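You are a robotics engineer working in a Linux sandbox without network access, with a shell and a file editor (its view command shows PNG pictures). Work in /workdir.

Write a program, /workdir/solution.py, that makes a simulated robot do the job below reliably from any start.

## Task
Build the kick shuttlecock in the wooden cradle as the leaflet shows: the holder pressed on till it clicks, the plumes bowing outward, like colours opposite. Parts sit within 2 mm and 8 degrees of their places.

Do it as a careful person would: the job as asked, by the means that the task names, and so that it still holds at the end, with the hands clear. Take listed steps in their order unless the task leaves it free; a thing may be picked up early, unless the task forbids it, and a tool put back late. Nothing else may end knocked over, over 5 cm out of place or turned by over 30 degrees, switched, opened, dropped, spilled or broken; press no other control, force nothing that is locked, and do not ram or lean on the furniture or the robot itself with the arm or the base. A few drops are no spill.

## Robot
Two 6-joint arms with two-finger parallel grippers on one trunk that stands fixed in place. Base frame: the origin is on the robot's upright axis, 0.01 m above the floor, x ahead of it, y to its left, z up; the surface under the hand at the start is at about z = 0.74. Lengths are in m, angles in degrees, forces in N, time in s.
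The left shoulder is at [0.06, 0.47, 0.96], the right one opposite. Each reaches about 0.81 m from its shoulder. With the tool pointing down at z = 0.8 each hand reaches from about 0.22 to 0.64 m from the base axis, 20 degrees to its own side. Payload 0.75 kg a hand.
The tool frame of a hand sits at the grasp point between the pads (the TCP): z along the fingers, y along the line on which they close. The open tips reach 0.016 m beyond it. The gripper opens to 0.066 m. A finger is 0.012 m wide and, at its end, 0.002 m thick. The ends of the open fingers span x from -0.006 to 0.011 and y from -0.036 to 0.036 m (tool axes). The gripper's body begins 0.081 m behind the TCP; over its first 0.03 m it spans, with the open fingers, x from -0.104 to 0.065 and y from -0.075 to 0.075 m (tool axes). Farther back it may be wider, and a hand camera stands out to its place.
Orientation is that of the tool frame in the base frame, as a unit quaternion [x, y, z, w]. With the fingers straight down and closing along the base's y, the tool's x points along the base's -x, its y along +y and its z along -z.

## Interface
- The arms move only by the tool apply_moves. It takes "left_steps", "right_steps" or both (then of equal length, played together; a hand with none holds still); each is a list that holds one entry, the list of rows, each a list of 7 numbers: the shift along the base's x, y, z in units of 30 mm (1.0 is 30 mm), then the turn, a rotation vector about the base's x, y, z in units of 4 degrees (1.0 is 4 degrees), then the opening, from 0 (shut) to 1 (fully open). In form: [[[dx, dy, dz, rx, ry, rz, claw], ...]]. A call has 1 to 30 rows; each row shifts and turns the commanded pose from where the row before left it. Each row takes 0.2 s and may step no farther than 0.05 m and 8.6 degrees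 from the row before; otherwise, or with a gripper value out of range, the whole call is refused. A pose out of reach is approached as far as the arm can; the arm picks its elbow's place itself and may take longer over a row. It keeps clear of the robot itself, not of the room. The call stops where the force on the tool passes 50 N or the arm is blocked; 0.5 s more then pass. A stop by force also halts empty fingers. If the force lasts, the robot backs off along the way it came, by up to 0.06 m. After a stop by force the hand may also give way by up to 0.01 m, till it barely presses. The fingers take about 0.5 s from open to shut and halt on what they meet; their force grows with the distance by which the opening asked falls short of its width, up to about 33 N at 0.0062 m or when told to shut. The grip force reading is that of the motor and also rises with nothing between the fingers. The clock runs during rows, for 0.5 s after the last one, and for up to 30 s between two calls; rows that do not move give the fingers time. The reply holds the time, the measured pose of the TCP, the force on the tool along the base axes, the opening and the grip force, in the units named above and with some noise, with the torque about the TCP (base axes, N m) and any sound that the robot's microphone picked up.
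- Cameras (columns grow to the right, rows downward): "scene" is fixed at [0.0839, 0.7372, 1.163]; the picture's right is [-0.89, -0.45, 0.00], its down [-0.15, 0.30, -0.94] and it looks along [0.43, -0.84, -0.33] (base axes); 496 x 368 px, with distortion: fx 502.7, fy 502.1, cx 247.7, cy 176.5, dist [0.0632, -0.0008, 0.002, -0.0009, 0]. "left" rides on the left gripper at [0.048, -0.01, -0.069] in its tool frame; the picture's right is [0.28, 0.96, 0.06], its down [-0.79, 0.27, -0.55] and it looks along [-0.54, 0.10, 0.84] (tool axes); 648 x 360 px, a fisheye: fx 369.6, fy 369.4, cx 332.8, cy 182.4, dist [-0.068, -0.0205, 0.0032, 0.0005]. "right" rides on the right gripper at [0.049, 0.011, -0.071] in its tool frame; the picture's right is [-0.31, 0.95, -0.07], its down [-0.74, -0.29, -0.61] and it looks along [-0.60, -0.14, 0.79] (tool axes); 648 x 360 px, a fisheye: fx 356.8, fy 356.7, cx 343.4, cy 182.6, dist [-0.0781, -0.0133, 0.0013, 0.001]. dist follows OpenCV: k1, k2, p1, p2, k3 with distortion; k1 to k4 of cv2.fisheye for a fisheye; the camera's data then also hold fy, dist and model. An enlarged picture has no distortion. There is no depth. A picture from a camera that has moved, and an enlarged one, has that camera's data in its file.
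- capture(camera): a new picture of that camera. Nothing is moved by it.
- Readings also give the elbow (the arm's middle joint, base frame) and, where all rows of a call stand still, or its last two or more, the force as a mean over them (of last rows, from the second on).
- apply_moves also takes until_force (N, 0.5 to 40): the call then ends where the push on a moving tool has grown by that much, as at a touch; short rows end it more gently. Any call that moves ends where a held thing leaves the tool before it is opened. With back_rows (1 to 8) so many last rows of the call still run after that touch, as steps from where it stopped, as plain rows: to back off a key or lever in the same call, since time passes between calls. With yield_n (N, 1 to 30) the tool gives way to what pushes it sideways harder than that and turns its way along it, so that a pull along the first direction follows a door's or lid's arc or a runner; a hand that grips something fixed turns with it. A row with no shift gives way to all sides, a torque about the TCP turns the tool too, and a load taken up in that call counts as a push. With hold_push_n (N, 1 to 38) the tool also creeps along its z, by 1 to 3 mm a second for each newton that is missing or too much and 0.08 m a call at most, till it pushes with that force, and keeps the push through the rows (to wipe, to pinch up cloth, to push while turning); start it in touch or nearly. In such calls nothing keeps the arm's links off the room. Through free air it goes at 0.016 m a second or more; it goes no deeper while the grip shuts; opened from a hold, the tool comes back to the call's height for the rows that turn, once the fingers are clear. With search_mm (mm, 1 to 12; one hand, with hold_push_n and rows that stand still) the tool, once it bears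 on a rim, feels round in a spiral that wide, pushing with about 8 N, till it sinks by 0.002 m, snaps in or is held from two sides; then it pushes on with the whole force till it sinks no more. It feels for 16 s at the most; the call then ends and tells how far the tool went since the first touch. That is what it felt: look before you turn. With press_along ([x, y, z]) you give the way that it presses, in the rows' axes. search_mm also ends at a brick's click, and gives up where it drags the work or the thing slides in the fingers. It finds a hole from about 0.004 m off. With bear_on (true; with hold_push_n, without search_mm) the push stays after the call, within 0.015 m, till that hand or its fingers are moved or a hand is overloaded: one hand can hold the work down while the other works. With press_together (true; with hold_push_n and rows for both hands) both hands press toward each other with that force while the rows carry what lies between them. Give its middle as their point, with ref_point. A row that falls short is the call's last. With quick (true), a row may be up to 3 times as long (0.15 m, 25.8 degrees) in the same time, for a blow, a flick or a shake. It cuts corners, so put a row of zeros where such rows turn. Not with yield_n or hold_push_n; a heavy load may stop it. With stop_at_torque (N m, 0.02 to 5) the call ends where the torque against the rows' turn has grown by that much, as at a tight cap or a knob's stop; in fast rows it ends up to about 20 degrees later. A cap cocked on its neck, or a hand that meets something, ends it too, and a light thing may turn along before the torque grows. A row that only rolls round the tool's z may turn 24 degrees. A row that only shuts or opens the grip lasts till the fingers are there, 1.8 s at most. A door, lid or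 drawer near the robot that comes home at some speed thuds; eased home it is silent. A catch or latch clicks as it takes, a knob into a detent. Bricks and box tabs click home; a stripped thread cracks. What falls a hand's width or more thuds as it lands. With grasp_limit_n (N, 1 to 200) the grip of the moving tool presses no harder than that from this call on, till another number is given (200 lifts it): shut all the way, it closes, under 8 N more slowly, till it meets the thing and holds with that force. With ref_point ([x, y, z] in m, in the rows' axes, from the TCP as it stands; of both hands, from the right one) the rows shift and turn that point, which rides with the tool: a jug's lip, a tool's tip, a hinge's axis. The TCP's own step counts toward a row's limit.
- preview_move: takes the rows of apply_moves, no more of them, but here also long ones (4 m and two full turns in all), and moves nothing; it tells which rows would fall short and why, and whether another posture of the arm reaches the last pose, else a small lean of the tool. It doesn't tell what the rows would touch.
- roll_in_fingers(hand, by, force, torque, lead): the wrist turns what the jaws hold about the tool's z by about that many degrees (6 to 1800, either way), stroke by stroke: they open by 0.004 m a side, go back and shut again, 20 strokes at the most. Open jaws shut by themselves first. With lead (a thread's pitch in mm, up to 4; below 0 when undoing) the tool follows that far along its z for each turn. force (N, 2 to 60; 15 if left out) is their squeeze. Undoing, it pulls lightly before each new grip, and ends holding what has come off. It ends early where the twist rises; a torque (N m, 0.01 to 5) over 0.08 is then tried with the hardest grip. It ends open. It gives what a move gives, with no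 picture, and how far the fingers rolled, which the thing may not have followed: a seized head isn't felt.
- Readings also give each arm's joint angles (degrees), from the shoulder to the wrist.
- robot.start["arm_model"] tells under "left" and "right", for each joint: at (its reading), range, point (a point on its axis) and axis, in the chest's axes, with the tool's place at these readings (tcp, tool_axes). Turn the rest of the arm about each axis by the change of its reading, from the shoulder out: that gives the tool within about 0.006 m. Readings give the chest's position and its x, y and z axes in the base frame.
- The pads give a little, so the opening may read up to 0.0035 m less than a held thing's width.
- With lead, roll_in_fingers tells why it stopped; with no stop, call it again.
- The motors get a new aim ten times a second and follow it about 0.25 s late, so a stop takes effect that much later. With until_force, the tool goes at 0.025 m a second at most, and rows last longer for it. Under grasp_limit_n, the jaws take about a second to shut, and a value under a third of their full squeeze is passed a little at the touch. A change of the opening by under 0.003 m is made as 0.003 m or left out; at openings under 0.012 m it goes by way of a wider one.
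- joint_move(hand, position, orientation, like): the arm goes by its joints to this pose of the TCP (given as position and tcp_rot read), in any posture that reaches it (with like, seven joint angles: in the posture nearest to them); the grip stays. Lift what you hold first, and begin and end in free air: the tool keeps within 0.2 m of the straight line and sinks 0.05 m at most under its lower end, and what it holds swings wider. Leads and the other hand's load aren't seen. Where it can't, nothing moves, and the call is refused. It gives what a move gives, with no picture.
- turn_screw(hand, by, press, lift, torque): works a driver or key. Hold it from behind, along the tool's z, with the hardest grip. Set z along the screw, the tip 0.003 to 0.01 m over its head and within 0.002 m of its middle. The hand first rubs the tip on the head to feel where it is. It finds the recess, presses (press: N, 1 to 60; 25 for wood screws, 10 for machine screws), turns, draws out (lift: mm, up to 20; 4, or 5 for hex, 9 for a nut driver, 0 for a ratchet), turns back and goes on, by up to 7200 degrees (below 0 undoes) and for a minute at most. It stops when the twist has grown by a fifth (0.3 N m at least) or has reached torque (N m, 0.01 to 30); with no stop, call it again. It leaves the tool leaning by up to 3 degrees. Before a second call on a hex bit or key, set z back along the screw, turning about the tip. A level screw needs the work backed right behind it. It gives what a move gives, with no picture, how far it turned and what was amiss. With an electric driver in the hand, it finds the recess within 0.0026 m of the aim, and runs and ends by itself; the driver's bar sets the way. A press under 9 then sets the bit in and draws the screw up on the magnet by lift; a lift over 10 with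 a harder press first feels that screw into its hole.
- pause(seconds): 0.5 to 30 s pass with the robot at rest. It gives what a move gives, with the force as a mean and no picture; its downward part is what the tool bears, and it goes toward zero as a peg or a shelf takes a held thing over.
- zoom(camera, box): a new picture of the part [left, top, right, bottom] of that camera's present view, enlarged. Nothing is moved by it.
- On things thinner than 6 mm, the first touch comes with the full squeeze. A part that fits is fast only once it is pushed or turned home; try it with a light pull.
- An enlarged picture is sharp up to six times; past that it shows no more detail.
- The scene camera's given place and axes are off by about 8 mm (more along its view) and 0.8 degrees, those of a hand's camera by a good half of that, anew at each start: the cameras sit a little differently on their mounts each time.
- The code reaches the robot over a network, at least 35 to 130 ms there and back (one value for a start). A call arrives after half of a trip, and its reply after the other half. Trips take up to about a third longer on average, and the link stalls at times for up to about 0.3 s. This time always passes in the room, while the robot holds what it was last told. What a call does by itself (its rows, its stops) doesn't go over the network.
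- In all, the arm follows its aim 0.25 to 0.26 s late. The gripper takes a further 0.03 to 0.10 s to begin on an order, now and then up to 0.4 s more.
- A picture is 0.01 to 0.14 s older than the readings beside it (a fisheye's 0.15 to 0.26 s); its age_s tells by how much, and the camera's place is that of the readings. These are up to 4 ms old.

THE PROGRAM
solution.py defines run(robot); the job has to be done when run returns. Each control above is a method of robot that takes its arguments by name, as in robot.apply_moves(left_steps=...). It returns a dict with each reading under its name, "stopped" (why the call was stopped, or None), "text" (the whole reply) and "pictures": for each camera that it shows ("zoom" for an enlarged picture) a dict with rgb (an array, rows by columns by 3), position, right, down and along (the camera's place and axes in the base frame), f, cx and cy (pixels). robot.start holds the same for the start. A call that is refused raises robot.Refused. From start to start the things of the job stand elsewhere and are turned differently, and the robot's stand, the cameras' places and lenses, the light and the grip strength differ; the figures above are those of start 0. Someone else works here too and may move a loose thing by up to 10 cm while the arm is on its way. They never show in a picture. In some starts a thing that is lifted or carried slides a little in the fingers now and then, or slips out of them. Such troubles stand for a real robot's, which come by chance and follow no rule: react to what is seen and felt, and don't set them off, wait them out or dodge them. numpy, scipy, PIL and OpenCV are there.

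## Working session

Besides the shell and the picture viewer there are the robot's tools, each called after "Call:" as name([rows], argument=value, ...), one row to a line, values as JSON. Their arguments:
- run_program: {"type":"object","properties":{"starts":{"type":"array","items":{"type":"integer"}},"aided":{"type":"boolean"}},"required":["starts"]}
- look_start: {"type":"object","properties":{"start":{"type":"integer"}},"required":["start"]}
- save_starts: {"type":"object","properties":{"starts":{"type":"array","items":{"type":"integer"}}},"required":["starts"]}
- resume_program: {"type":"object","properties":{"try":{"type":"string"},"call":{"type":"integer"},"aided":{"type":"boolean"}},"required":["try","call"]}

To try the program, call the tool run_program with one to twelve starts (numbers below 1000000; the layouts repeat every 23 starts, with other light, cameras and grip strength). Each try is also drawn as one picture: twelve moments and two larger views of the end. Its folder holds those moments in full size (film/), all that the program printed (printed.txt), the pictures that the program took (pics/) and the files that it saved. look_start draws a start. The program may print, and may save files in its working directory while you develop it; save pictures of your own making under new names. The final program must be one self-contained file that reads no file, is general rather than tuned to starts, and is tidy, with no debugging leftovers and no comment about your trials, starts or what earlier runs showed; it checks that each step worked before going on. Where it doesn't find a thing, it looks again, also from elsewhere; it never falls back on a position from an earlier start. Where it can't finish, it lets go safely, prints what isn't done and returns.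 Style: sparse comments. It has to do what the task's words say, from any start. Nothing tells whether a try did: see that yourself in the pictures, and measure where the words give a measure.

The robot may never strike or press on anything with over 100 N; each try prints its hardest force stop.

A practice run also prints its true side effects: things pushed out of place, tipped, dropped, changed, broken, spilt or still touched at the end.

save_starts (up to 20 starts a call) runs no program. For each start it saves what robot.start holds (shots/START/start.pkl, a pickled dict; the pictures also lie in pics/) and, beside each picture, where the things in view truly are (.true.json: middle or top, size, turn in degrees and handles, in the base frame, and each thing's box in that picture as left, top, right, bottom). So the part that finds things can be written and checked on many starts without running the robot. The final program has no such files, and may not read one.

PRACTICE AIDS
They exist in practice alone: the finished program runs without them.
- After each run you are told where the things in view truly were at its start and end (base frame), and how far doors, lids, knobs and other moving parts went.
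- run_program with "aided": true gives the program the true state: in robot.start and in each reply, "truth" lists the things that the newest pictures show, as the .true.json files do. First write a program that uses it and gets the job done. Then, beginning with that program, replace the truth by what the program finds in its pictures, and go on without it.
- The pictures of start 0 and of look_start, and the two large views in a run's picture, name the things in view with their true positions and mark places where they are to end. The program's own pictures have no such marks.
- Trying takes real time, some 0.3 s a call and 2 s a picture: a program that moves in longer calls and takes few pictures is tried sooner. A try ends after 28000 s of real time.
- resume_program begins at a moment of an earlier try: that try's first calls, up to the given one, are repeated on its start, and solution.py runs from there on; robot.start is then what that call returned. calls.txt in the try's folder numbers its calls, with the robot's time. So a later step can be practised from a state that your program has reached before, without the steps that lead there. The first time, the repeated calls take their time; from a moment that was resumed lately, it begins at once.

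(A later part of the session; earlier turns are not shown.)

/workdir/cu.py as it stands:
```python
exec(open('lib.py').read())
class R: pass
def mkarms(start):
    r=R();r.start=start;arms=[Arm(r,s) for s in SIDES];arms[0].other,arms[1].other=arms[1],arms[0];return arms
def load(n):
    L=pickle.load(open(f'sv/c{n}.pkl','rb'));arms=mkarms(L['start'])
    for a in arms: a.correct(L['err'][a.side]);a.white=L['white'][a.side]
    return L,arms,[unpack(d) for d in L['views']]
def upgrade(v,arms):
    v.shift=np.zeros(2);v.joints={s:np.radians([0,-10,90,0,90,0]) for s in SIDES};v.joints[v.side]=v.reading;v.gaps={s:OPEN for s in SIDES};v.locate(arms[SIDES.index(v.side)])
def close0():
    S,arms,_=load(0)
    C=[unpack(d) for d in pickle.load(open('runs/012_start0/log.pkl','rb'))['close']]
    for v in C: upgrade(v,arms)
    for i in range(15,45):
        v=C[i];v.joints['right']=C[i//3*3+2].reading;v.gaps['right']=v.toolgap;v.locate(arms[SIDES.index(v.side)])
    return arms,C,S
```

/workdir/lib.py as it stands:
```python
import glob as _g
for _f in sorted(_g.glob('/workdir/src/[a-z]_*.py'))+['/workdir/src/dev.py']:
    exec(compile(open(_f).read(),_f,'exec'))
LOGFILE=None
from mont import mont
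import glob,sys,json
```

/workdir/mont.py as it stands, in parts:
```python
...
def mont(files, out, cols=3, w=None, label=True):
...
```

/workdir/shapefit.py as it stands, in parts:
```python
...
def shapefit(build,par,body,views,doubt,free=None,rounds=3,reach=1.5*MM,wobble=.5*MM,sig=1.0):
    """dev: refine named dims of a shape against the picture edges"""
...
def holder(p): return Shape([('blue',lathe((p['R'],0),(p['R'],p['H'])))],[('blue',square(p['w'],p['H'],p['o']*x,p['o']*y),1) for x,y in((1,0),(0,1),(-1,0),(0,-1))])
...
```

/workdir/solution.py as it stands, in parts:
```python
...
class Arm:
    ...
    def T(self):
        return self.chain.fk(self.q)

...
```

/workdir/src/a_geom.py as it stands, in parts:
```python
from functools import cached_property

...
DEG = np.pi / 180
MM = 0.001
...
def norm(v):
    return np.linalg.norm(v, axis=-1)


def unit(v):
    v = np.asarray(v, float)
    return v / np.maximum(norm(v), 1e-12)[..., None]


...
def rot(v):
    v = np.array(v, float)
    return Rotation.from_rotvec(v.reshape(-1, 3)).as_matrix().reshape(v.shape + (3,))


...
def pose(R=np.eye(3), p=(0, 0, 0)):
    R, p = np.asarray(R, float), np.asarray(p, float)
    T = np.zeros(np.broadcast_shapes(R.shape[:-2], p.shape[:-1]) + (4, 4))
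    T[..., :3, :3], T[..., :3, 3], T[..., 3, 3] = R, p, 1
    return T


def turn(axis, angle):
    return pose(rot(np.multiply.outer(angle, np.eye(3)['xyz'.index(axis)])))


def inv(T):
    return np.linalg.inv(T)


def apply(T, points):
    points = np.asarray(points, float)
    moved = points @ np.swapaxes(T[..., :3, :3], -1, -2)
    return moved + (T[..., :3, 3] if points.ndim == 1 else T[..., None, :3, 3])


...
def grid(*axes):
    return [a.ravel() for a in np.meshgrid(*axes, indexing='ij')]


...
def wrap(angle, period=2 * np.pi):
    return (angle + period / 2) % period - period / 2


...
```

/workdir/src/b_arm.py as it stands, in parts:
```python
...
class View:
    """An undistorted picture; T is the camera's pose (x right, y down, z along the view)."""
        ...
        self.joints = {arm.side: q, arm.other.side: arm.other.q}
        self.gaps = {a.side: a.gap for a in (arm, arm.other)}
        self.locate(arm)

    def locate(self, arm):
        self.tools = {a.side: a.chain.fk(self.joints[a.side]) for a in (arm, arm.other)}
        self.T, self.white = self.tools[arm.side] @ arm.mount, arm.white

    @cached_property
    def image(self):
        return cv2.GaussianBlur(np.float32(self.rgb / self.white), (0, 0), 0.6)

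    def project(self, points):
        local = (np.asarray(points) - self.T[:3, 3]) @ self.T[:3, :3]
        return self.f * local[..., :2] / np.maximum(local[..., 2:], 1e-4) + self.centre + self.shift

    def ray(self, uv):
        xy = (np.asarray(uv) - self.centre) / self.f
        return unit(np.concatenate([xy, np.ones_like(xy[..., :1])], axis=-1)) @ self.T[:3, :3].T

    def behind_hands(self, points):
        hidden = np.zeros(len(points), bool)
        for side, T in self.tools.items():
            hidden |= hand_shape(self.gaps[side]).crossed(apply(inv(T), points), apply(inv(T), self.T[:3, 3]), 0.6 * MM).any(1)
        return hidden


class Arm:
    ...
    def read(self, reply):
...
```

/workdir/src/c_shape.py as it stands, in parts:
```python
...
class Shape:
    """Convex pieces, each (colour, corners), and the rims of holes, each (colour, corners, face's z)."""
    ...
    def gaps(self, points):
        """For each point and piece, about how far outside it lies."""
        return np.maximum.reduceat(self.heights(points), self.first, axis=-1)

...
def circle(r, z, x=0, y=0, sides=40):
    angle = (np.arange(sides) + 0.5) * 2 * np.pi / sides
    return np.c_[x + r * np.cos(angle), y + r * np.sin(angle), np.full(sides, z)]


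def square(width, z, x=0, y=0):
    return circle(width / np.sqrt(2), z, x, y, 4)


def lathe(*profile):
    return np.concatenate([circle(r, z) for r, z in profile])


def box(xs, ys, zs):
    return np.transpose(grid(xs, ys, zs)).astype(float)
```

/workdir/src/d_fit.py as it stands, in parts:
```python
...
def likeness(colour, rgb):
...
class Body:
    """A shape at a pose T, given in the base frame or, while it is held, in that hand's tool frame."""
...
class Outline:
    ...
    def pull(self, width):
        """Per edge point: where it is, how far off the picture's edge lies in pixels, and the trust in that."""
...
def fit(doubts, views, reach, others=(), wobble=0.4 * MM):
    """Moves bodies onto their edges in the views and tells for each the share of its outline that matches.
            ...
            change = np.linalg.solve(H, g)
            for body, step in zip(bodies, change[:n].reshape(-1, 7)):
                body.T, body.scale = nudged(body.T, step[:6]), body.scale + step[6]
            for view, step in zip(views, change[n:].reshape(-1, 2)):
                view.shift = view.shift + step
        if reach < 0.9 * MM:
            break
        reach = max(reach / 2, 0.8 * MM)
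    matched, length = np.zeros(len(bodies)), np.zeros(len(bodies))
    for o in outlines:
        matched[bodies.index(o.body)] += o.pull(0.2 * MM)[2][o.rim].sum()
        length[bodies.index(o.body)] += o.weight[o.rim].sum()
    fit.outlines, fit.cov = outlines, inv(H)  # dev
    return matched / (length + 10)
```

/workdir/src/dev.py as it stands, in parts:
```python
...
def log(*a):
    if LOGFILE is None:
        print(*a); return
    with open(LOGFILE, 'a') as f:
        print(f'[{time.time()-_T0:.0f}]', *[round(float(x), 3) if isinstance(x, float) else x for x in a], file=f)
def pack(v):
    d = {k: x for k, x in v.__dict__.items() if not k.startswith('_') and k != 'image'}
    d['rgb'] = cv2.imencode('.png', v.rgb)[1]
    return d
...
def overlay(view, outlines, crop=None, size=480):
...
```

View /workdir/v/a.png

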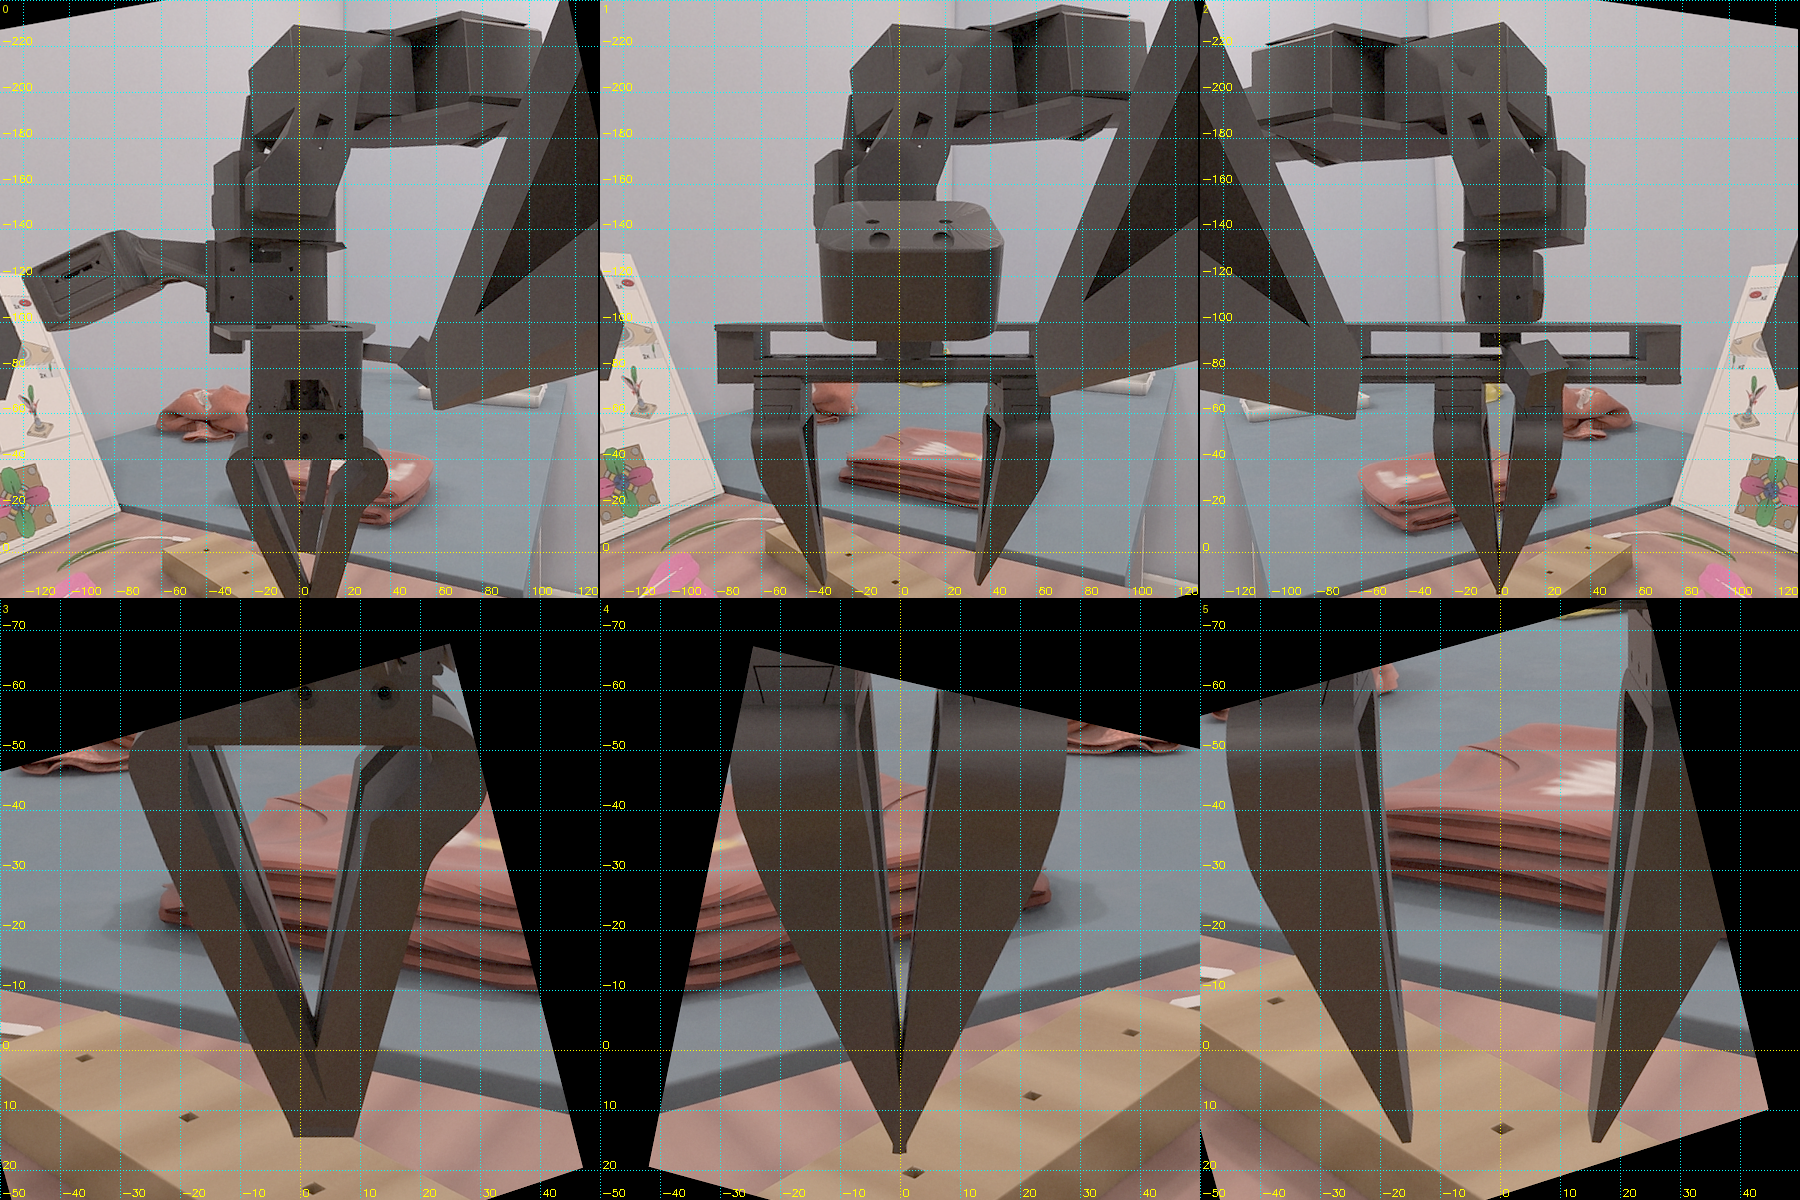

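```bash
cd /workdir && cat > t7.py <<'E'
exec(open('cu.py').read());exec(open('shapefit.py').read())
arms,C,S=close0()
View.behind_hands=lambda s,p:np.zeros(len(p),bool)
COLOURS['black']=(None,(-1,.7),(-1,.36))
def fingers(p):
    f=np.array([[p['x0'],p['i0'],p['z0']],[p['x1'],p['i0'],p['z0']],[p['x0'],p['o0'],p['z0']],[p['x1'],p['o0'],p['z0']],
      [p['x2'],p['i1'],-28],[p['x3'],p['i1'],-28],[p['x4'],p['o1'],-28],[p['x5'],p['o1'],-28]])+[0,p['g']/2,0]
    s=Shape([('black',f),('black',f*[1,-1,1])],spacing=.5);k=s.points[:,2]>-27*MM
    s.points,s.steps,s.normals,s.out,s.colour,s.owner=s.points[k],s.steps[k],s.normals[:,k],s.out[k],s.colour[k],s.owner[k];return s
ims=[]
par=dict(x0=-1,x1=9,i0=0,o0=1.2,z0=14.5,x2=-19,x3=19,x4=-19,x5=19,i1=3.7,o1=22,g=0)
for g,I in ((30,[25,26]),(66,[16,19,22,17,20,23]),(6,[28,29]),(0,[31,34,37,40,43,32,35,38])):
    par['g']=g;V=[C[i] for i in I];b=Body(fingers(par),np.eye(4),1,'right');p=dict(par)
    shapefit(fingers,p,b,V,np.full(7,1e-6),[k for k in par if k!='g'],rounds=5,reach=2*MM)
    ims+=[overlay(v,fit.outlines,1.1,400) for v in (V[0],V[-1])]
mont(ims,'v/a.png',4)
up=np.r_[[10*MM]*3,1*DEG,1*DEG,30*DEG,1e-5]
V=[v for v in C if v.name=='holder'];par=dict(R=12,H=26,w=4.9,o=5.8);b=Body(holder(par),pose(p=[.280,-.198,.741])@turn('z',111*DEG),.96);fit({b:up},V,6*MM);shapefit(holder,par,b,V,up)
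E
python t7.py
```

```text
[0.87] rms 0.34 x0=-1.78(±0.3) x1=7.91(±0.2) i0=-0.16 o0=1.37 z0=14.51(±0.3) x2=-17.45(±0.2) x3=16.13(±0.2) x4=-11.57(±0.6) x5=16.03(±0.2) i1=4.27 o1=22.54(±0.2)
  view shifts mm [[-0.4, 1.0], [0.2, -1.2]]
[0.86] rms 0.35 x0=-1.55 x1=8.46 i0=-0.17 o0=1.31 z0=14.67 x2=-17.61 x3=16.75 x4=-18.11 x5=16.93 i1=4.39 o1=20.44
  view shifts mm [[-0.4, 0.5], [-0.9, 1.2], [-0.8, 0.8], [0.3, -0.8], [0.4, -0.8], [0.4, -0.8]]
[0.87] rms 0.44 x0=-0.38(±0.3) x1=9.52(±0.3) i0=-0.06 o0=1.55 z0=17.17(±0.3) x2=-18.51(±0.3) x3=16.87(±0.2) x4=-14.71(±0.5) x5=17.32(±0.2) i1=5.00 o1=22.49(±0.2)
  view shifts mm [[-1.1, 3.2], [0.8, 1.1]]
[0.82] rms 0.4 x0=-2.43 x1=8.71 i0=-1.07 o0=1.46 z0=14.80 x2=-18.40 x3=16.37 x4=-18.87 x5=16.98 i1=3.67 o1=20.74
  view shifts mm [[-1.3, 3.9], [-1.2, 3.5], [-1.3, 2.8], [-1.1, 3.2], [-0.7, 3.6], [0.5, 0.1], [0.5, 0.1], [0.5, 0.1]]
[0.69] rms 0.55 R=12.04 H=26.16 w=4.90 o=5.81
  view shifts mm [[-0.2, -0.9], [0.3, 0.2], [1.3, 0.2]]
```

View /workdir/v/a.png

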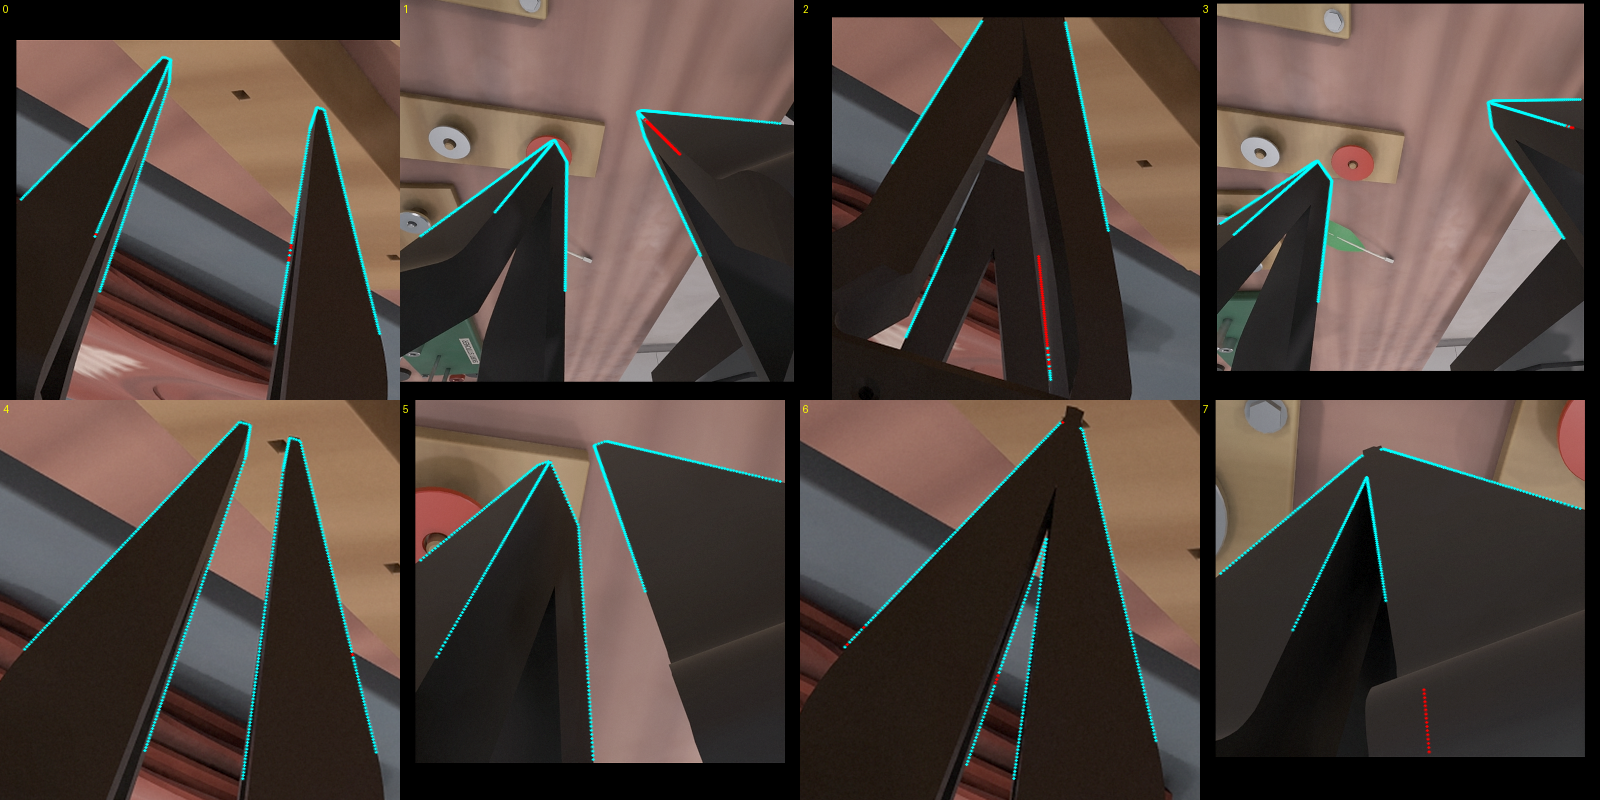

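```bash
cd /workdir && cat > t8.py <<'E'
exec(open('cu.py').read());exec(open('shapefit.py').read())
exec('def fingers'+open('t7.py').read().split('def fingers')[1].split('ims=[]')[0])
View.behind_hands=lambda s,p:np.zeros(len(p),bool)
COLOURS['black']=(None,(-1,.7),(-1,.36))
F=fingers(dict(x0=-1.6,x1=8.5,i0=-.15,o0=1.35,z0=14.7,x2=-17.6,x3=16.8,x4=-18,x5=16.9,i1=4.35,o1=21,g=66))
X=[]
for n in [0,1,2,3,4,5,6,7,8,9,10,12,13,14,15,16,17,18,19]:
    L,arms,V=load(n)
    for a in arms:
        own=[v for v in V if v.side==a.side][::2]
        for v in own: v.locate(a)
        b=Body(F,np.eye(4),1,a.side);q=fit({b:np.r_[[5*MM]*3,[1e-5]*4]},own,4*MM,wobble=.02*MM)
        X.append(np.r_[b.T[:3,3]/MM,q,a.error[12:15]/MM])
X=np.array(X);print(X[:,:4].reshape(-1,8));print(X.mean(0),X.std(0))
E
python t8.py
```

```text
[[ 0.13  0.02  0.66  0.89  0.35  0.48  0.18  0.88]
 [-0.08  0.16  1.21  0.87  0.07  0.09  0.41  0.88]
 [ 0.03  0.13  0.76  0.89 -0.21  0.46 -0.13  0.89]
 [-0.36 -0.06  0.96  0.87 -0.48  0.1   0.86  0.89]
 [ 0.17  0.18  0.14  0.89  0.09  0.39  0.58  0.87]
 [-0.08  0.33  0.3   0.89 -0.02  0.66  0.49  0.88]
 [ 0.34 -0.63  0.44  0.84  0.04  0.5   0.77  0.87]
 [ 0.    0.37  0.39  0.89 -0.07  0.11  0.28  0.89]
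 [ 0.72 -0.43  0.34  0.89 -0.    0.28  0.57  0.88]
 [ 0.38  0.45  0.37  0.89  0.21  0.61  0.72  0.88]
 [ 0.51 -0.01  0.38  0.89  0.19  0.74  0.76  0.87]
 [-0.14 -0.36  0.35  0.73  0.27  0.74  0.84  0.87]
 [ 0.17  0.02  0.01  0.89  0.05  0.08  0.3   0.86]
 [ 0.13  0.5  -0.36  0.87 -0.05  0.39  0.92  0.88]
 [ 0.43 -0.07  0.39  0.87  0.11 -0.22  0.57  0.88]
 [ 0.25 -0.22  0.8   0.86 -0.12  0.26  0.46  0.88]
 [ 0.06 -0.4   0.36  0.86  0.25  0.07  0.18  0.86]
 [ 0.22 -0.01  0.73  0.89  0.08  0.46  0.73  0.88]
 [ 0.11 -0.32  0.28  0.89  0.36  0.31  0.48  0.88]]
[0.11 0.16 0.49 0.87 0.06 1.02 0.02] [0.23 0.33 0.31 0.03 3.8  2.91 4.98]
```

```bash
cd /workdir && cat >> src/c_shape.py <<'E'


def spine(z):
    """How far the plume bows out along its x at this height."""
    return np.interp(z, [20, 30, 40, 50, 58, 70, 85, 100, 114.6, 126.2], [0, 0.25, 1.2, 2.7, 4.4, 8.5, 14.6, 22.4, 31.8, 43])


def plume_shape(colour):
    shaft = [circle(1.78 - 0.0135 * z, z, spine(z), 0, 12) for z in (20, 30, 40, 50, 58)]
    vane = [[(spine(z) + x, y, z) for x, y in ((-0.3, 0), (0.3, 0), (0, -half), (0, half))]
            for z, half in ((57.5, 1.8), (70, 7.6), (85, 13), (100, 13), (114.6, 12.5), (126.2, 6.8))]
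    return Shape([('white', np.r_[square(2.4, 0), square(4.2, 2), square(4.2, 20)])]
                 + [('white', np.r_[a, b]) for a, b in zip(shaft, shaft[1:])]
                 + [(colour, np.r_[a, b]) for a, b in zip(vane, vane[1:])])


def disc_shape(colour, radius, height):
    return Shape([(colour, lathe((radius, 0), (radius, height)))],
                 [(colour, circle(4, height), 1), (colour, circle(4, 0), -1)])


def finger_corners(gap):
    levels = [(15.2, (-1.5, 8.6), (-0.15, 1.35)), (-27.5, (-17.6, 17), (4.35, 21.5)),
              (-42, (-24, 29), (5.8, 25)), (-52, (-27, 27), (6.8, 26)), (-79, (-19, 19), (7, 26))]
    return [box(xs, np.add(ys, gap / 2), [z]) for z, xs, ys in levels]


@lru_cache(64)
def hand_shape(gap):
    levels = finger_corners(gap / MM)
    fingers = [np.r_[a, b] * [1, side, 1] for side in (1, -1) for a, b in zip(levels, levels[1:])]
    body = [box((-25, 25), (-76, 76), (-101, -77)), box((-42, 32), (-32, 32), (-200, -101)),
            box((20, 65), (-26, 26), (-93, -74)),
            np.r_[box([-42], (-22, 22), (-134, -86)), box([-104], (-22, 22), (-136, -96)), box([-118], (-22, 22), [-123])]]
    return Shape([('black', corners) for corners in fingers + body], spacing=8)


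SOCKETS = turn('z', np.arange(4) * np.pi / 2) @ pose(p=(5.85, 0, 26))
FOOT = Shape([('black', lathe((19, 0), (19, 8), (18, 9))), ('black', lathe((3.5, 9), (3.5, 24.5), (2.5, 25.5)))])
HOLDER = Shape([('blue', lathe((12, 0), (12, 26)))],
               [('blue', apply(T, square(4.9, 0)), 1) for T in SOCKETS] + [('blue', circle(3.8, 0), -1)])
CRADLE = Shape([('wood', np.r_[square(90, 0), square(90, 11), square(88, 12)]), ('steel', lathe((26, 12), (26, 15)))]
               + [('steel', np.r_[circle(6.1, 12, x, y, 16), circle(4.5, 15.5, x, y, 16)]) for x, y, _ in square(72, 0)],
               [('steel', circle(19.7, 15), 1)])
E
sed -i 's/import cached_property/import cached_property, lru_cache/' src/a_geom.py
cat > src/e_find.py <<'E'


# ---------------------------------------------------------------- finding the parts

LOOSE = np.r_[[10 * MM] * 3, [20 * DEG] * 3, 1e-5]
LEVEL = np.r_[[10 * MM] * 3, 0.3 * DEG, 0.3 * DEG, 20 * DEG, 1e-5]


def sample(image, uv):
    flat = np.float32(uv).reshape(-1, 2)
    rows = np.resize(flat, (len(flat) // 4096 + 1, min(len(flat), 4096), 2))
    return cv2.remap(image, rows, None, cv2.INTER_LINEAR).ravel()[:len(flat)].reshape(uv.shape[:-1])


def evidence(views, colour, blur):
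    """A function that tells how much the views agree that points in the room have this colour."""
    maps = [cv2.GaussianBlur(likeness(colour, v.image), (0, 0), blur * v.f) * v.clear for v in views]

    def at(points):
        total = count = 0
        for view, like in zip(views, maps):
            uv = view.project(points)
            total, count = total + sample(like, uv), count + sample(view.clear, uv)
        return total / np.maximum(count + 0.3, 2.5)

    return at


def showing(views, point, most=8):
    good = [v for v in views if sample(v.clear, v.project([point]))[0] > 0.5]
    return sorted(good, key=lambda v: norm(v.T[:3, 3] - point))[:most]


def blobs(views, colour, radii, low, high, most):
    """The places in a box that look most like a level ring of this colour and these radii."""
    cell = np.array([2.5, 2.5, 5]) * MM
    points = np.stack(np.meshgrid(*map(np.arange, low, high, cell), indexing='ij'), axis=-1)
    r = np.hypot(*np.ogrid[-16:17, -16:17]) * cell[0]
    on = (r >= radii[0]) & (r <= radii[1])
    off = (r < radii[0] - 4 * MM) | ((r > radii[1] + 4 * MM) & (r < radii[1] + 12 * MM))
    score = cv2.filter2D(evidence(views, colour, 0.002)(points), -1, on / on.sum() - off / off.sum())
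    peaks = (score == ndimage.maximum_filter(score, (11, 11, 99))) & (score > 0.1)
    return points[peaks][np.argsort(-score[peaks])[:most]]


class Part(Body):
    """A body that can be looked for; mark is the middle of its ring of colour, radii are that ring's."""

    def __init__(self, name, shape, colour, mark, radii):
        super().__init__(shape)
        self.name, self.colour, self.mark, self.radii = name, colour, np.array(mark) * MM, np.array(radii) * MM

    def marked_at(self, R, place):
        return pose(R, place - R @ self.mark * self.scale)

    def guesses(self, views, place, fallen):
        turns = np.array([(0, 0, spin) for spin in (0, 30, 60)] + [(0, 180, 0)] * fallen
                         + [(yaw, tilt, 0) for yaw in range(0, 360, 40) for tilt in (40, 90, 135)] * fallen)
        return self.marked_at(Rotation.from_euler('ZYZ', turns, degrees=True).as_matrix(), place)

    def search(self, views, low, high, others=(), fallen=False):
        """The poses in a box at which this part matches the views, as (match, pose), the best first."""
        found = []
        for place in blobs(views, self.colour, self.radii * self.scale, low, high, 8):
            if any(q > 0.45 and self.shape.gaps(apply(inv(T), place) / self.scale).min() < 4 * MM for q, T in found):
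                continue
            near = showing(views, place)
            if len(near) < 2:
                continue
            trials = [Body(self.shape, T, self.scale) for T in self.guesses(near, place, fallen)]
            matches = [fit({trial: LOOSE}, near, 5 * MM, others, 0.25 * MM)[0] for trial in trials]
            found.append((max(matches), trials[np.argmax(matches)].T))
        return sorted(found, key=lambda f: -f[0])


class Plume(Part):
    def __init__(self, colour):
        super().__init__(colour + ' plume', plume_shape(colour), colour, (spine(98), 0, 98), (0, 6))

    def guesses(self, views, place, fallen):
        """The pose that puts vane and shaft on their colours, by a random search."""
        rng = np.random.default_rng(0)
        shaft = np.array([(spine(z), 0, z) for z in (2, 8, 15, 25, 35, 45, 54)]) * MM * self.scale
        vane = np.array([(spine(z), y, z) for z, w in ((72, 4), (88, 9), (108, 9), (122, 4)) for y in (-w, w)])
        vane = vane * MM * self.scale
        n = 20000
        R = Rotation.from_euler('ZYZ', rng.uniform((0, 70, 0), (360, 110, 360), (n, 3)), degrees=True).as_matrix()
        R = R @ turn('y', -np.arctan2(self.mark[0], self.mark[2]))[:3, :3]
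        places = place + rng.normal(0, 2 * MM, (n, 3)) + R @ [0.5, 0, 0.87] * rng.normal(0, 10 * MM, (n, 1))
        for blur in (0.01, 0.007, 0.005, 0.003):
            white, coloured = evidence(views, 'white', blur), evidence(views, self.colour, blur)
            for _ in range(2):
                T = self.marked_at(R, places)
                score = np.sqrt(white(apply(T, shaft))).mean(1) * coloured(apply(T, vane)).mean(1)
                best = np.repeat(np.argsort(-score)[:100], 20)
                jitter = rng.normal(0, 4 * blur, (2000, 3)) + unit(self.mark) * rng.normal(0, 40 * blur, (2000, 1))
                R, places = R[best] @ rot(jitter), places[best] + rng.normal(0, 0.25 * blur, (2000, 3))
        return T[best[:1]]
E
python - <<'E'
s=open('/workdir/src/b_arm.py').read()
s=s.replace('''    def project(self, points):''','''    @cached_property
    def clear(self):
        """1 where the picture shows the room, 0 where a hand is in the way."""
        uv = np.transpose(grid(*(np.arange(3.5, n, 8) for n in self.size)))
        hidden = self.behind_hands(self.T[:3, 3] + self.ray(uv)).reshape(len(np.arange(3.5, self.size[0], 8)), -1).T
        return cv2.resize(cv2.erode(np.float32(~hidden), None), tuple(self.size))

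    def project(self, points):''')
open('/workdir/src/b_arm.py','w').write(s)
s=open('/workdir/src/dev.py').read()
open('/workdir/src/dev.py','w').write(s.replace("k != 'image'","k not in ('image', 'clear')"))
E
cat > t12.py <<'E'
exec(open('cu.py').read())
P=[Part('cradle',CRADLE,'steel',(0,0,15),(20,26)),Part('rubber foot',FOOT,'black',(0,0,7),(0,17)),Part('feather holder',HOLDER,'blue',(0,0,16),(0,11)),
Part('red disc',disc_shape('red',18,3),'red',(0,0,3),(4,17)),Part('yellow disc',disc_shape('yellow',18,3),'yellow',(0,0,3),(4,17)),Part('steel washer',disc_shape('steel',14,2),'steel',(0,0,2),(4,13)),Plume('pink'),Plume('green')]
for n in sys.argv[1:]:
    L,arms,V=load(n);tr=L['start']['truth'];t=time.time();o=[];res={}
    for p in P:
        F=p.search(V,(.2,-.5,.738),(.75,.45,.8));res[p.name]=F
        ok=lambda T:any(norm(apply(T,p.shape.middle)-x['centre'])<.014 for x in tr if x['name']==p.name)
        o.append(p.name[:3]+' '+' '.join(f'{q*100:.0f}'+'*'*ok(T) for q,T in F[:4 if p.name[0] in 'spg' else 2]))
    print(n,f'{time.time()-t:.0f}s',' | '.join(o),flush=True);pickle.dump(res,open(f'sv/f{n}.pkl','wb'))
E
export OMP_NUM_THREADS=1; (python t12.py 0 1 2 3 4 5 6 7 8 9 >v/l1 &  python t12.py 10 12 13 14 15 16 17 18 19 > v/l2; wait); cat v/l1 v/l2
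```

```text
0 32s cra 63 15 | rub 80* 23 | fea 70* | red 76* 21 | yel 71* 39 | ste 85* 83 82 56 | pin 78* 77* 77* 77* | gre 74* 32 28 26
1 30s cra 64 15 | rub 81* 25 | fea 34* 14 | red 67* 27 | yel 82* 57 | ste 84* 81 81 53 | pin 73* 71* 64* 26* | gre 74* 68* 27* 22
2 31s cra 54 17 | rub 75* 26 | fea 63* 12 | red 67* 28 | yel 82* 51 | ste 85* 83 81 41 | pin 61* 58* 39 15 | gre 63* 59* 24 22
3 30s cra 57 12 | rub 82* 34 | fea 80* | red 86* 21 | yel 84* 50 | ste 85* 83 82 39 | pin 74* 73* 73* 71* | gre 84* 69* 54 27
4 26s cra 64 25 | rub 66* 48 | fea 82* 20 | red 84* 23 | yel 80* 38 | ste 82* 81 81 41 | pin 75* 65* 41 23 | gre 69* 35 33 30
5 25s cra 56 17 | rub 71* 24 | fea 72* | red 85* 18 | yel 70* 31 | ste 84* 82 81 39 | pin 72* 69* 45 | gre 74* 71* 31 28
6 25s cra 44 21 | rub 67* 49 | fea 69* 10 | red 82* 48 | yel 39 30* | ste 83* 82 81 56 | pin 79* 78* 53 33 | gre 56* 50* 37 23
7 29s cra 67 19 | rub 80* 20 | fea 76* 4 | red 75* 25 | yel 46* 42 | ste 85* 82 81 49 | pin 65* 21 20 | gre 82* 69* 31 29
8 20s cra 76 13 | rub 80* 44 | fea 73* | red 86* 51 | yel 70* 43 | ste 84* 81 80 47 | pin 51* 48* 26 25 | gre 80* 78* 66 42
9 26s cra 71 18 | rub 80 28 | fea 79 | red 67 23 | yel 78 39 | ste 84 82 81 43 | pin 62 61 36 | gre 68 49 25 21
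10 28s cra 54 16 | rub 79* 23 | fea 80* | red 83* 28 | yel 84* 43 | ste 85* 83 82 44 | pin 80* 73* 73* 8 | gre 82* 70* 25 25
12 26s cra 56 18 | rub 72* 28 | fea 70* | red 74* 22 | yel 67* 51 | ste 82* 81 80 50 | pin 68* 60* 34 17 | gre 77* 77* 77* 36
13 22s cra 58 21 | rub 84* 43 | fea 45* 26 | red 66* 16 | yel 60* 30 | ste 74* 64 60 41 | pin 71* 71* 70* 54 | gre 74* 74* 70* 69*
14 22s cra 73 22 | rub 80* 35 | fea 71* 8 | red 76* 28 | yel 81* 43 | ste 84* 72 69 64 | pin 77* 59* | gre 84* 76* 33 32
15 24s cra 59 | rub 68* 27 | fea 76* 11 | red 80* 50 | yel 70* 53 | ste 84* 83 82 56 | pin 70* 67* 17 9 | gre 78* 72* 28 27
16 24s cra 69 13 | rub 70* 27 | fea 76* 9 | red 78* 17 | yel 40 38* | ste 84* 81 80 50 | pin 72* 60* | gre 76* 75* 32 30
17 28s cra 63 24 | rub 74* 26 | fea 73* 11 | red 84* 27 | yel 84* 37 | ste 83* 83 82 65 | pin 81* 78* 42 | gre 74* 57* 30 26
18 23s cra 56 21 | rub 79* 45 | fea 48* 9 | red 81* 40 | yel 86* 22 | ste 85* 80 45 41 | pin 68* 51 | gre 59* 47* 16
19 28s cra 64 25 | rub 82* 45 | fea 77* 37 | red 74* 24 | yel 58* 51 | ste 82* 79 76 45 | pin 84* 82* 38 37 | gre 75* 74* 74* 65*
```

```bash
cd /workdir && cat > t13.py <<'E'
exec(open('t12.py').read().split('for n in sys')[0])
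np.set_printoptions(precision=0)
pts={'cradle':circle(23,15),'rubber foot':circle(12,9),'feather holder':np.r_[circle(10,26),circle(3,8)],'red disc':circle(12,3),'yellow disc':circle(12,3),'steel washer':circle(10,2),'pink plume':np.array([(spine(z),y,z) for z in range(80,118,4) for y in(-7,7)])}
pts['green plume']=pts['pink plume']
def hsv(V,W):
    c=np.concatenate([cv2.remap(v.image,np.float32(v.project(W))[None],None,cv2.INTER_LINEAR)[:,sample(v.clear,v.project(W))>.9] for v in showing(V,W[0],6)],1)
    h=cv2.cvtColor(c,cv2.COLOR_RGB2HSV)[0];m=np.angle(np.exp(1j*h[:,0]*DEG).mean())/DEG%360;h[:,0]=m+wrap(h[:,0]-m,360)
    a=np.percentile(h*[1,100,100],[20,50,80],axis=0);return f'{a[1,0]:3.0f} {a[0,1]:2.0f}-{a[2,1]:2.0f} {a[0,2]:2.0f}-{a[2,2]:<3.0f}'
print('ring|foot|holder|red|yellow|washer|pink|green|plug|wood|table')
for n in [0,1,2,3,4,5,6,7,8,10,12,13,14,15,16,17,18,19]:
    L,arms,V=load(n);tr=L['start']['truth'];res=pickle.load(open(f'sv/f{n}.pkl','rb'));o=[]
    for p in P:
        ok=lambda T:p.name=='cradle' or any(norm(apply(T,p.shape.middle)-x['centre'])<.014 for x in tr if x['name']==p.name)
        T=[T for q,T in res[p.name] if ok(T)][0];o.append(hsv(V,apply(T,pts[p.name]*MM)))
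    o.append(hsv(V,apply(T,np.array([(0,0,z) for z in range(4,18,2)])*MM)));T=res['cradle'][0][1]
    o.append(hsv(V,apply(T,circle(33,12)*MM)));o.append(hsv(V,apply(T,circle(30,0,-110)*MM)))
    print(f'{n:2}','|'.join(o))
E
python t13.py
```

```text
ring|foot|holder|red|yellow|washer|pink|green|plug|wood|table
 0 216  7-11 69-90 |231  7- 9 21-25 |221 60-67 40-80 |  3 55-69 79-89 | 49 69-80 85-99 |219  9-11 63-99 |331 52-54 76-94 |132 44-52 66-76 |358  1- 5 71-96 | 36 32-37 67-80 |  8 21-28 41-73 
 1 221  6-12 73-110|224  8-11 24-28 |225 52-65 36-72 |  2 54-71 81-90 | 49 69-76 85-100|224  5-12 62-104|334 52-54 73-82 |117 39-44 44-58 |218  2- 3 105-114| 38 33-39 79-91 | 24 37-45 74-84 
 2 248  4-10 65-101|235  8-11 24-29 |225 53-70 46-88 |  6 42-78 88-100| 51 84-89 91-100|227  7-12 71-112|332 52-60 63-77 |124 45-55 55-65 |262  3- 5 86-103| 35 37-41 79-89 | 37 49-58 67-75 
 3 218 11-14 72-98 |222 10-13 22-28 |222 62-70 43-84 |  1 76-79 89-98 | 49 86-95 101-109|214 14-17 65-79 |332 49-56 85-102|135 45-55 79-88 |230  2- 3 98-108| 37 40-46 73-85 | 37 38-47 68-83 
 4 225  6-12 66-82 |224  8-11 24-29 |223 63-68 55-86 |  6 76-78 90-95 | 51 76-81 94-105|217 10-13 64-83 |335 39-56 78-88 |123 23-53 64-71 |257  2- 2 93-110| 34 33-40 80-92 | 22 32-37 77-86 
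 5 211  6-14 73-95 |230  8-16 17-29 |224 57-70 37-90 |  2 69-72 89-95 | 49 62-75 96-107|223  9-12 80-94 |334 40-53 92-104|134 44-52 48-62 |  9  2- 6 92-105| 36 30-36 71-93 | 37 31-42 71-93 
 6 220  5-10 81-97 |231  7- 9 25-33 |225 53-61 34-65 |360 62-70 75-84 | 46 51-59 93-103|221  8-11 85-109|337 52-55 78-95 | 95 22-38 58-69 |187  2- 4 86-103| 37 29-34 73-87 | 45 30-37 50-61 
 7 222  8-14 74-107|234  7- 9 26-30 |227 60-65 48-94 |  2 63-71 76-83 | 48 55-68 93-105|223  9-11 73-98 |347 35-55 68-92 |143 51-55 74-79 |223  3- 4 95-114| 37 32-36 77-90 | 34 28-33 67-77 
 8 218 10-15 68-80 |234  9-10 23-26 |226 55-70 43-88 |  5 73-74 78-81 | 49 60-71 96-99 |223 10-12 74-89 |-14 36-50 61-88 |139 48-51 65-73 |349  1- 2 77-84 | 33 35-40 74-84 | 19 29-37 61-69 
10 216 10-13 73-89 |218  7- 9 26-33 |225 58-66 43-70 |  7 64-73 79-84 | 52 66-82 92-101|214 11-14 74-84 |331 49-54 81-94 |134 49-52 70-77 |209  5- 7 82-96 | 35 34-38 63-83 | 32 30-35 47-65 
12 218  5-12 70-110|226  9-11 28-32 |223 54-64 45-88 |  2 56-67 77-86 | 49 56-76 97-102|218  9-11 74-102|342 26-55 70-84 |130 39-49 57-65 |232  1- 3 99-109| 37 28-35 70-83 | 29 34-39 61-69 
13 210  8-11 92-123|223  5- 8 23-29 |225 49-65 36-62 |357 51-64 87-99 | 48 58-73 100-113|213  5- 9 78-119|338 47-57 56-64 |120 43-48 40-53 |194  5- 7 91-112| 40 30-37 74-89 | 24 25-38 64-77 
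14 223  7-13 69-99 |230  8-10 27-32 |221 65-72 44-86 |  7 55-80 83-93 | 52 78-92 83-96 |223  7-11 77-93 |334 51-57 77-99 |140 56-59 69-85 | 36  3- 5 74-82 | 41 36-43 71-85 | 47 33-37 65-74 
15 224  6-11 61-98 |230  7-10 21-25 |221 62-68 60-80 |351 57-74 81-84 | 44 70-76 79-91 |218  8-15 66-115|335 29-57 76-90 |125 48-51 73-82 |293  1- 3 94-106| 34 35-41 65-80 |363 20-24 47-69 
16 219  9-15 69-117|235  8- 9 22-26 |222 51-64 43-83 |  1 57-71 83-89 | 48 56-74 98-102|221  9-13 74-89 |340 44-57 61-78 |131 28-54 66-78 |268  1- 2 87-95 | 36 29-38 74-87 | 21 24-30 58-69 
17 215  5-11 71-103|222  9-11 25-29 |223 62-69 56-86 |357 68-76 85-93 | 48 70-85 97-102|212  7-14 70-95 |329 58-60 80-100|115 30-57 62-71 |166  1- 2 74-98 | 34 34-41 72-84 | 19 41-46 60-85 
18 220  9-17 56-92 |226  9-11 24-26 |222 61-68 39-75 |  4 56-80 88-91 | 51 84-88 98-102|221 10-12 77-88 |332 44-62 78-86 |122 31-53 61-68 | 23  3-38 64-79 | 37 39-45 72-81 | 25 34-43 68-76 
19 211  3-10 88-112|228  8-11 27-35 |224 52-67 43-86 |  4 56-71 90-102| 51 44-73 100-111|223  3-10 103-112|332 54-57 100-110|134 58-60 58-66 |187  1- 3 74-101| 31 27-36 79-92 | 32 34-42 64-78 
```

```bash
cd /workdir && python - <<'E'
s=open('src/d_fit.py').read()
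a=s.index("    'pink'");b=s.index("}\n")
s=s[:a]+'''    'pink': ((320, 345), (0.38, 2), (0.3, 9)),
    'green': ((100, 146), (0.33, 2), (0.2, 9)),
    'red': ((351, 369), (0.55, 2), (0.3, 9)),
    'yellow': ((44, 58), (0.57, 2), (0.45, 9)),
    'blue': ((214, 236), (0.48, 2), (0.12, 9)),
    'black': (None, (-1, 0.3), (-1, 0.36)),
    'white': (None, (-1, 0.17), (0.5, 9)),
    'steel': (None, (-1, 0.19), (0.45, 9)),
    'wood': ((28, 46), (0.28, 0.7), (0.2, 9)),
'''+s[b:]
a=s.index("    matched, length = np.zeros")
s=s[:a]+'''    fit.outlines, fit.cov = outlines, inv(H)  # dev
    return [match([o for o in outlines if o.body is body]) for body in bodies]


def match(outlines):
    """The matching share of some outlines, as a geometric mean over their colours."""
    if not outlines:
        return 0.0
    colour = np.concatenate([o.body.shape.colour[o.i] for o in outlines])
    trust = np.concatenate([o.pull(0.2 * MM)[2] * o.rim for o in outlines])
    weight = np.concatenate([o.weight * o.rim for o in outlines])
    good, length = np.transpose([(trust[colour == c].sum(), weight[colour == c].sum()) for c in set(colour)])
    return float(np.exp(np.average(np.log((good + 0.1) / (length + 5)), weights=np.clip(length, 1, 60))))
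'''
open('src/d_fit.py','w').write(s)
s=open('src/e_find.py').read()
s=s.replace('''        return sorted(found, key=lambda f: -f[0])
''','''        found.sort(key=lambda f: -f[0])
        return [(q, T) for k, (q, T) in enumerate(found) if not any(self.overlaps(T, U) for _, U in found[:k])]

    def overlaps(self, T, U):
        """Whether two poses claim the same patch of colour."""
        points = self.shape.points[self.shape.colour == self.colour][::5] * self.scale
        return np.median(self.shape.gaps(apply(inv(U) @ T, points) / self.scale).min(1)) < 4 * MM
''').replace("if any(q > 0.45 and","if any(q > 0.6 and").replace('''            matches = [fit({trial: LOOSE}, near, 5 * MM, others, 0.25 * MM)[0] for trial in trials]''','''            matches = [fit({t: LEVEL if abs(t.T[2, 2]) > 0.999 else LOOSE}, near, 5 * MM, others)[0] for t in trials]''')
open('src/e_find.py','w').write(s)
E
export OMP_NUM_THREADS=1; (python t12.py 0 1 2 3 4 5 6 7 8 9 >v/l1 &  python t12.py 10 12 13 14 15 16 17 18 19 > v/l2; wait); cat v/l1 v/l2
```

```text
0 32s cra 58 9 | rub 80* 20 | fea 71* | red 82* 22 | yel 85* 40 | ste 86* 85 84 41 | pin 79* 77* 49 12 | gre 75* 36 31 21
1 32s cra 69 15 | rub 82* 25 | fea 33* 9 | red 72* 30 | yel 87* 57 | ste 86* 84 83 54 | pin 74* 65* 27* 9 | gre 76* 70* 46 27
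2 32s cra 55 17 | rub 74* 23 | fea 61* 4 | red 73* 34 | yel 86* 50 | ste 87* 85 83 36 | pin 64* 61* 36 31 | gre 64* 59* 28 27
3 30s cra 64 10 | rub 82* 20 | fea 81* 6 | red 87* 27 | yel 88* 51 | ste 87* 85 84 37 | pin 76* 74* 31 31* | gre 84* 70* 28 26
4 24s cra 70 26 | rub 77* 23 | fea 83* 12 | red 86* 26 | yel 83* 40 | ste 85* 83 83 46 | pin 74* 69* 19 14 | gre 71* 65* 33 29
5 27s cra 57 18 | rub 73* 18 | fea 70* | red 86* 22 | yel 84* 32 | ste 86* 84 83 37 | pin 73* 73* 48 | gre 77* 72* 25 15
6 25s cra 43 21 | rub 69* 25 | fea 65* 9 | red 84* 52 | yel 76* 54 | ste 84* 84 83 51 | pin 79* 54 28 19 | gre 61* 56* 53* 37
7 29s cra 68 20 | rub 82* 19 | fea 75* | red 79* 26 | yel 75* 47 | ste 86* 84 83 44 | pin 69* 13 9 9 | gre 82* 72* 36 26
8 21s cra 79 10 | rub 82* 35 | fea 67* | red 87* 44 | yel 87* 37 | ste 86* 84 83 53 | pin 47* 46* 25 | gre 81* 75* 37 34
9 25s cra 70 18 | rub 82 26 | fea 78 16 | red 70 23 | yel 83 40 | ste 85 83 83 40 | pin 65 64 | gre 67 18 10
10 31s cra 49 14 | rub 81* 21 | fea 80* | red 85* 29 | yel 88* 44 | ste 87* 84 84 43 | pin 80* 9 8 7 | gre 82* 71* 27 21
12 28s cra 59 16 | rub 72* 17 | fea 69* | red 81* 25 | yel 78* 57 | ste 83 83* 82 49 | pin 70* 61* 33 14 | gre 79* 79* 40 18
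13 26s cra 59 22 | rub 85* 32 | fea 46* 28 | red 74* 16 | yel 81* 46 | ste 80* 73 69 41 | pin 72* 70* 44 10 | gre 74* 70* 47 26
14 23s cra 73 23 | rub 83* 23 | fea 72* 7 | red 79* 30 | yel 86* 45 | ste 86* 79 76 71 | pin 76* 57* | gre 83* 76* 27 27
15 25s cra 68 | rub 70* 23 | fea 76* 14 | red 82* 47 | yel 77* 53 | ste 85* 85 84 55 | pin 70* 67* 11 8 | gre 79* 74* 17 15
16 27s cra 72 14 | rub 71* 21 | fea 74* 12 | red 83* 22 | yel 72* 31 | ste 85* 83 81 49 | pin 76* 61* | gre 79* 76* 31 19
17 25s cra 67 6 | rub 78* 19 | fea 73* 1 | red 86* 29 | yel 87* 36 | ste 86* 84 84 46 | pin 81* 79* 41 | gre 77* 55*
18 23s cra 59 12 | rub 81* 23 | fea 44 8 | red 84* 45 | yel 88* 22 | ste 87* 83 53 41 | pin 70* 37 | gre 60* 47*
19 26s cra 65 25 | rub 83* 35 | fea 78* 18 | red 77* 30 | yel 65* 56 | ste 85* 82 81 45 | pin 83* 83* 38 37 | gre 75* 74* 58* 47
```

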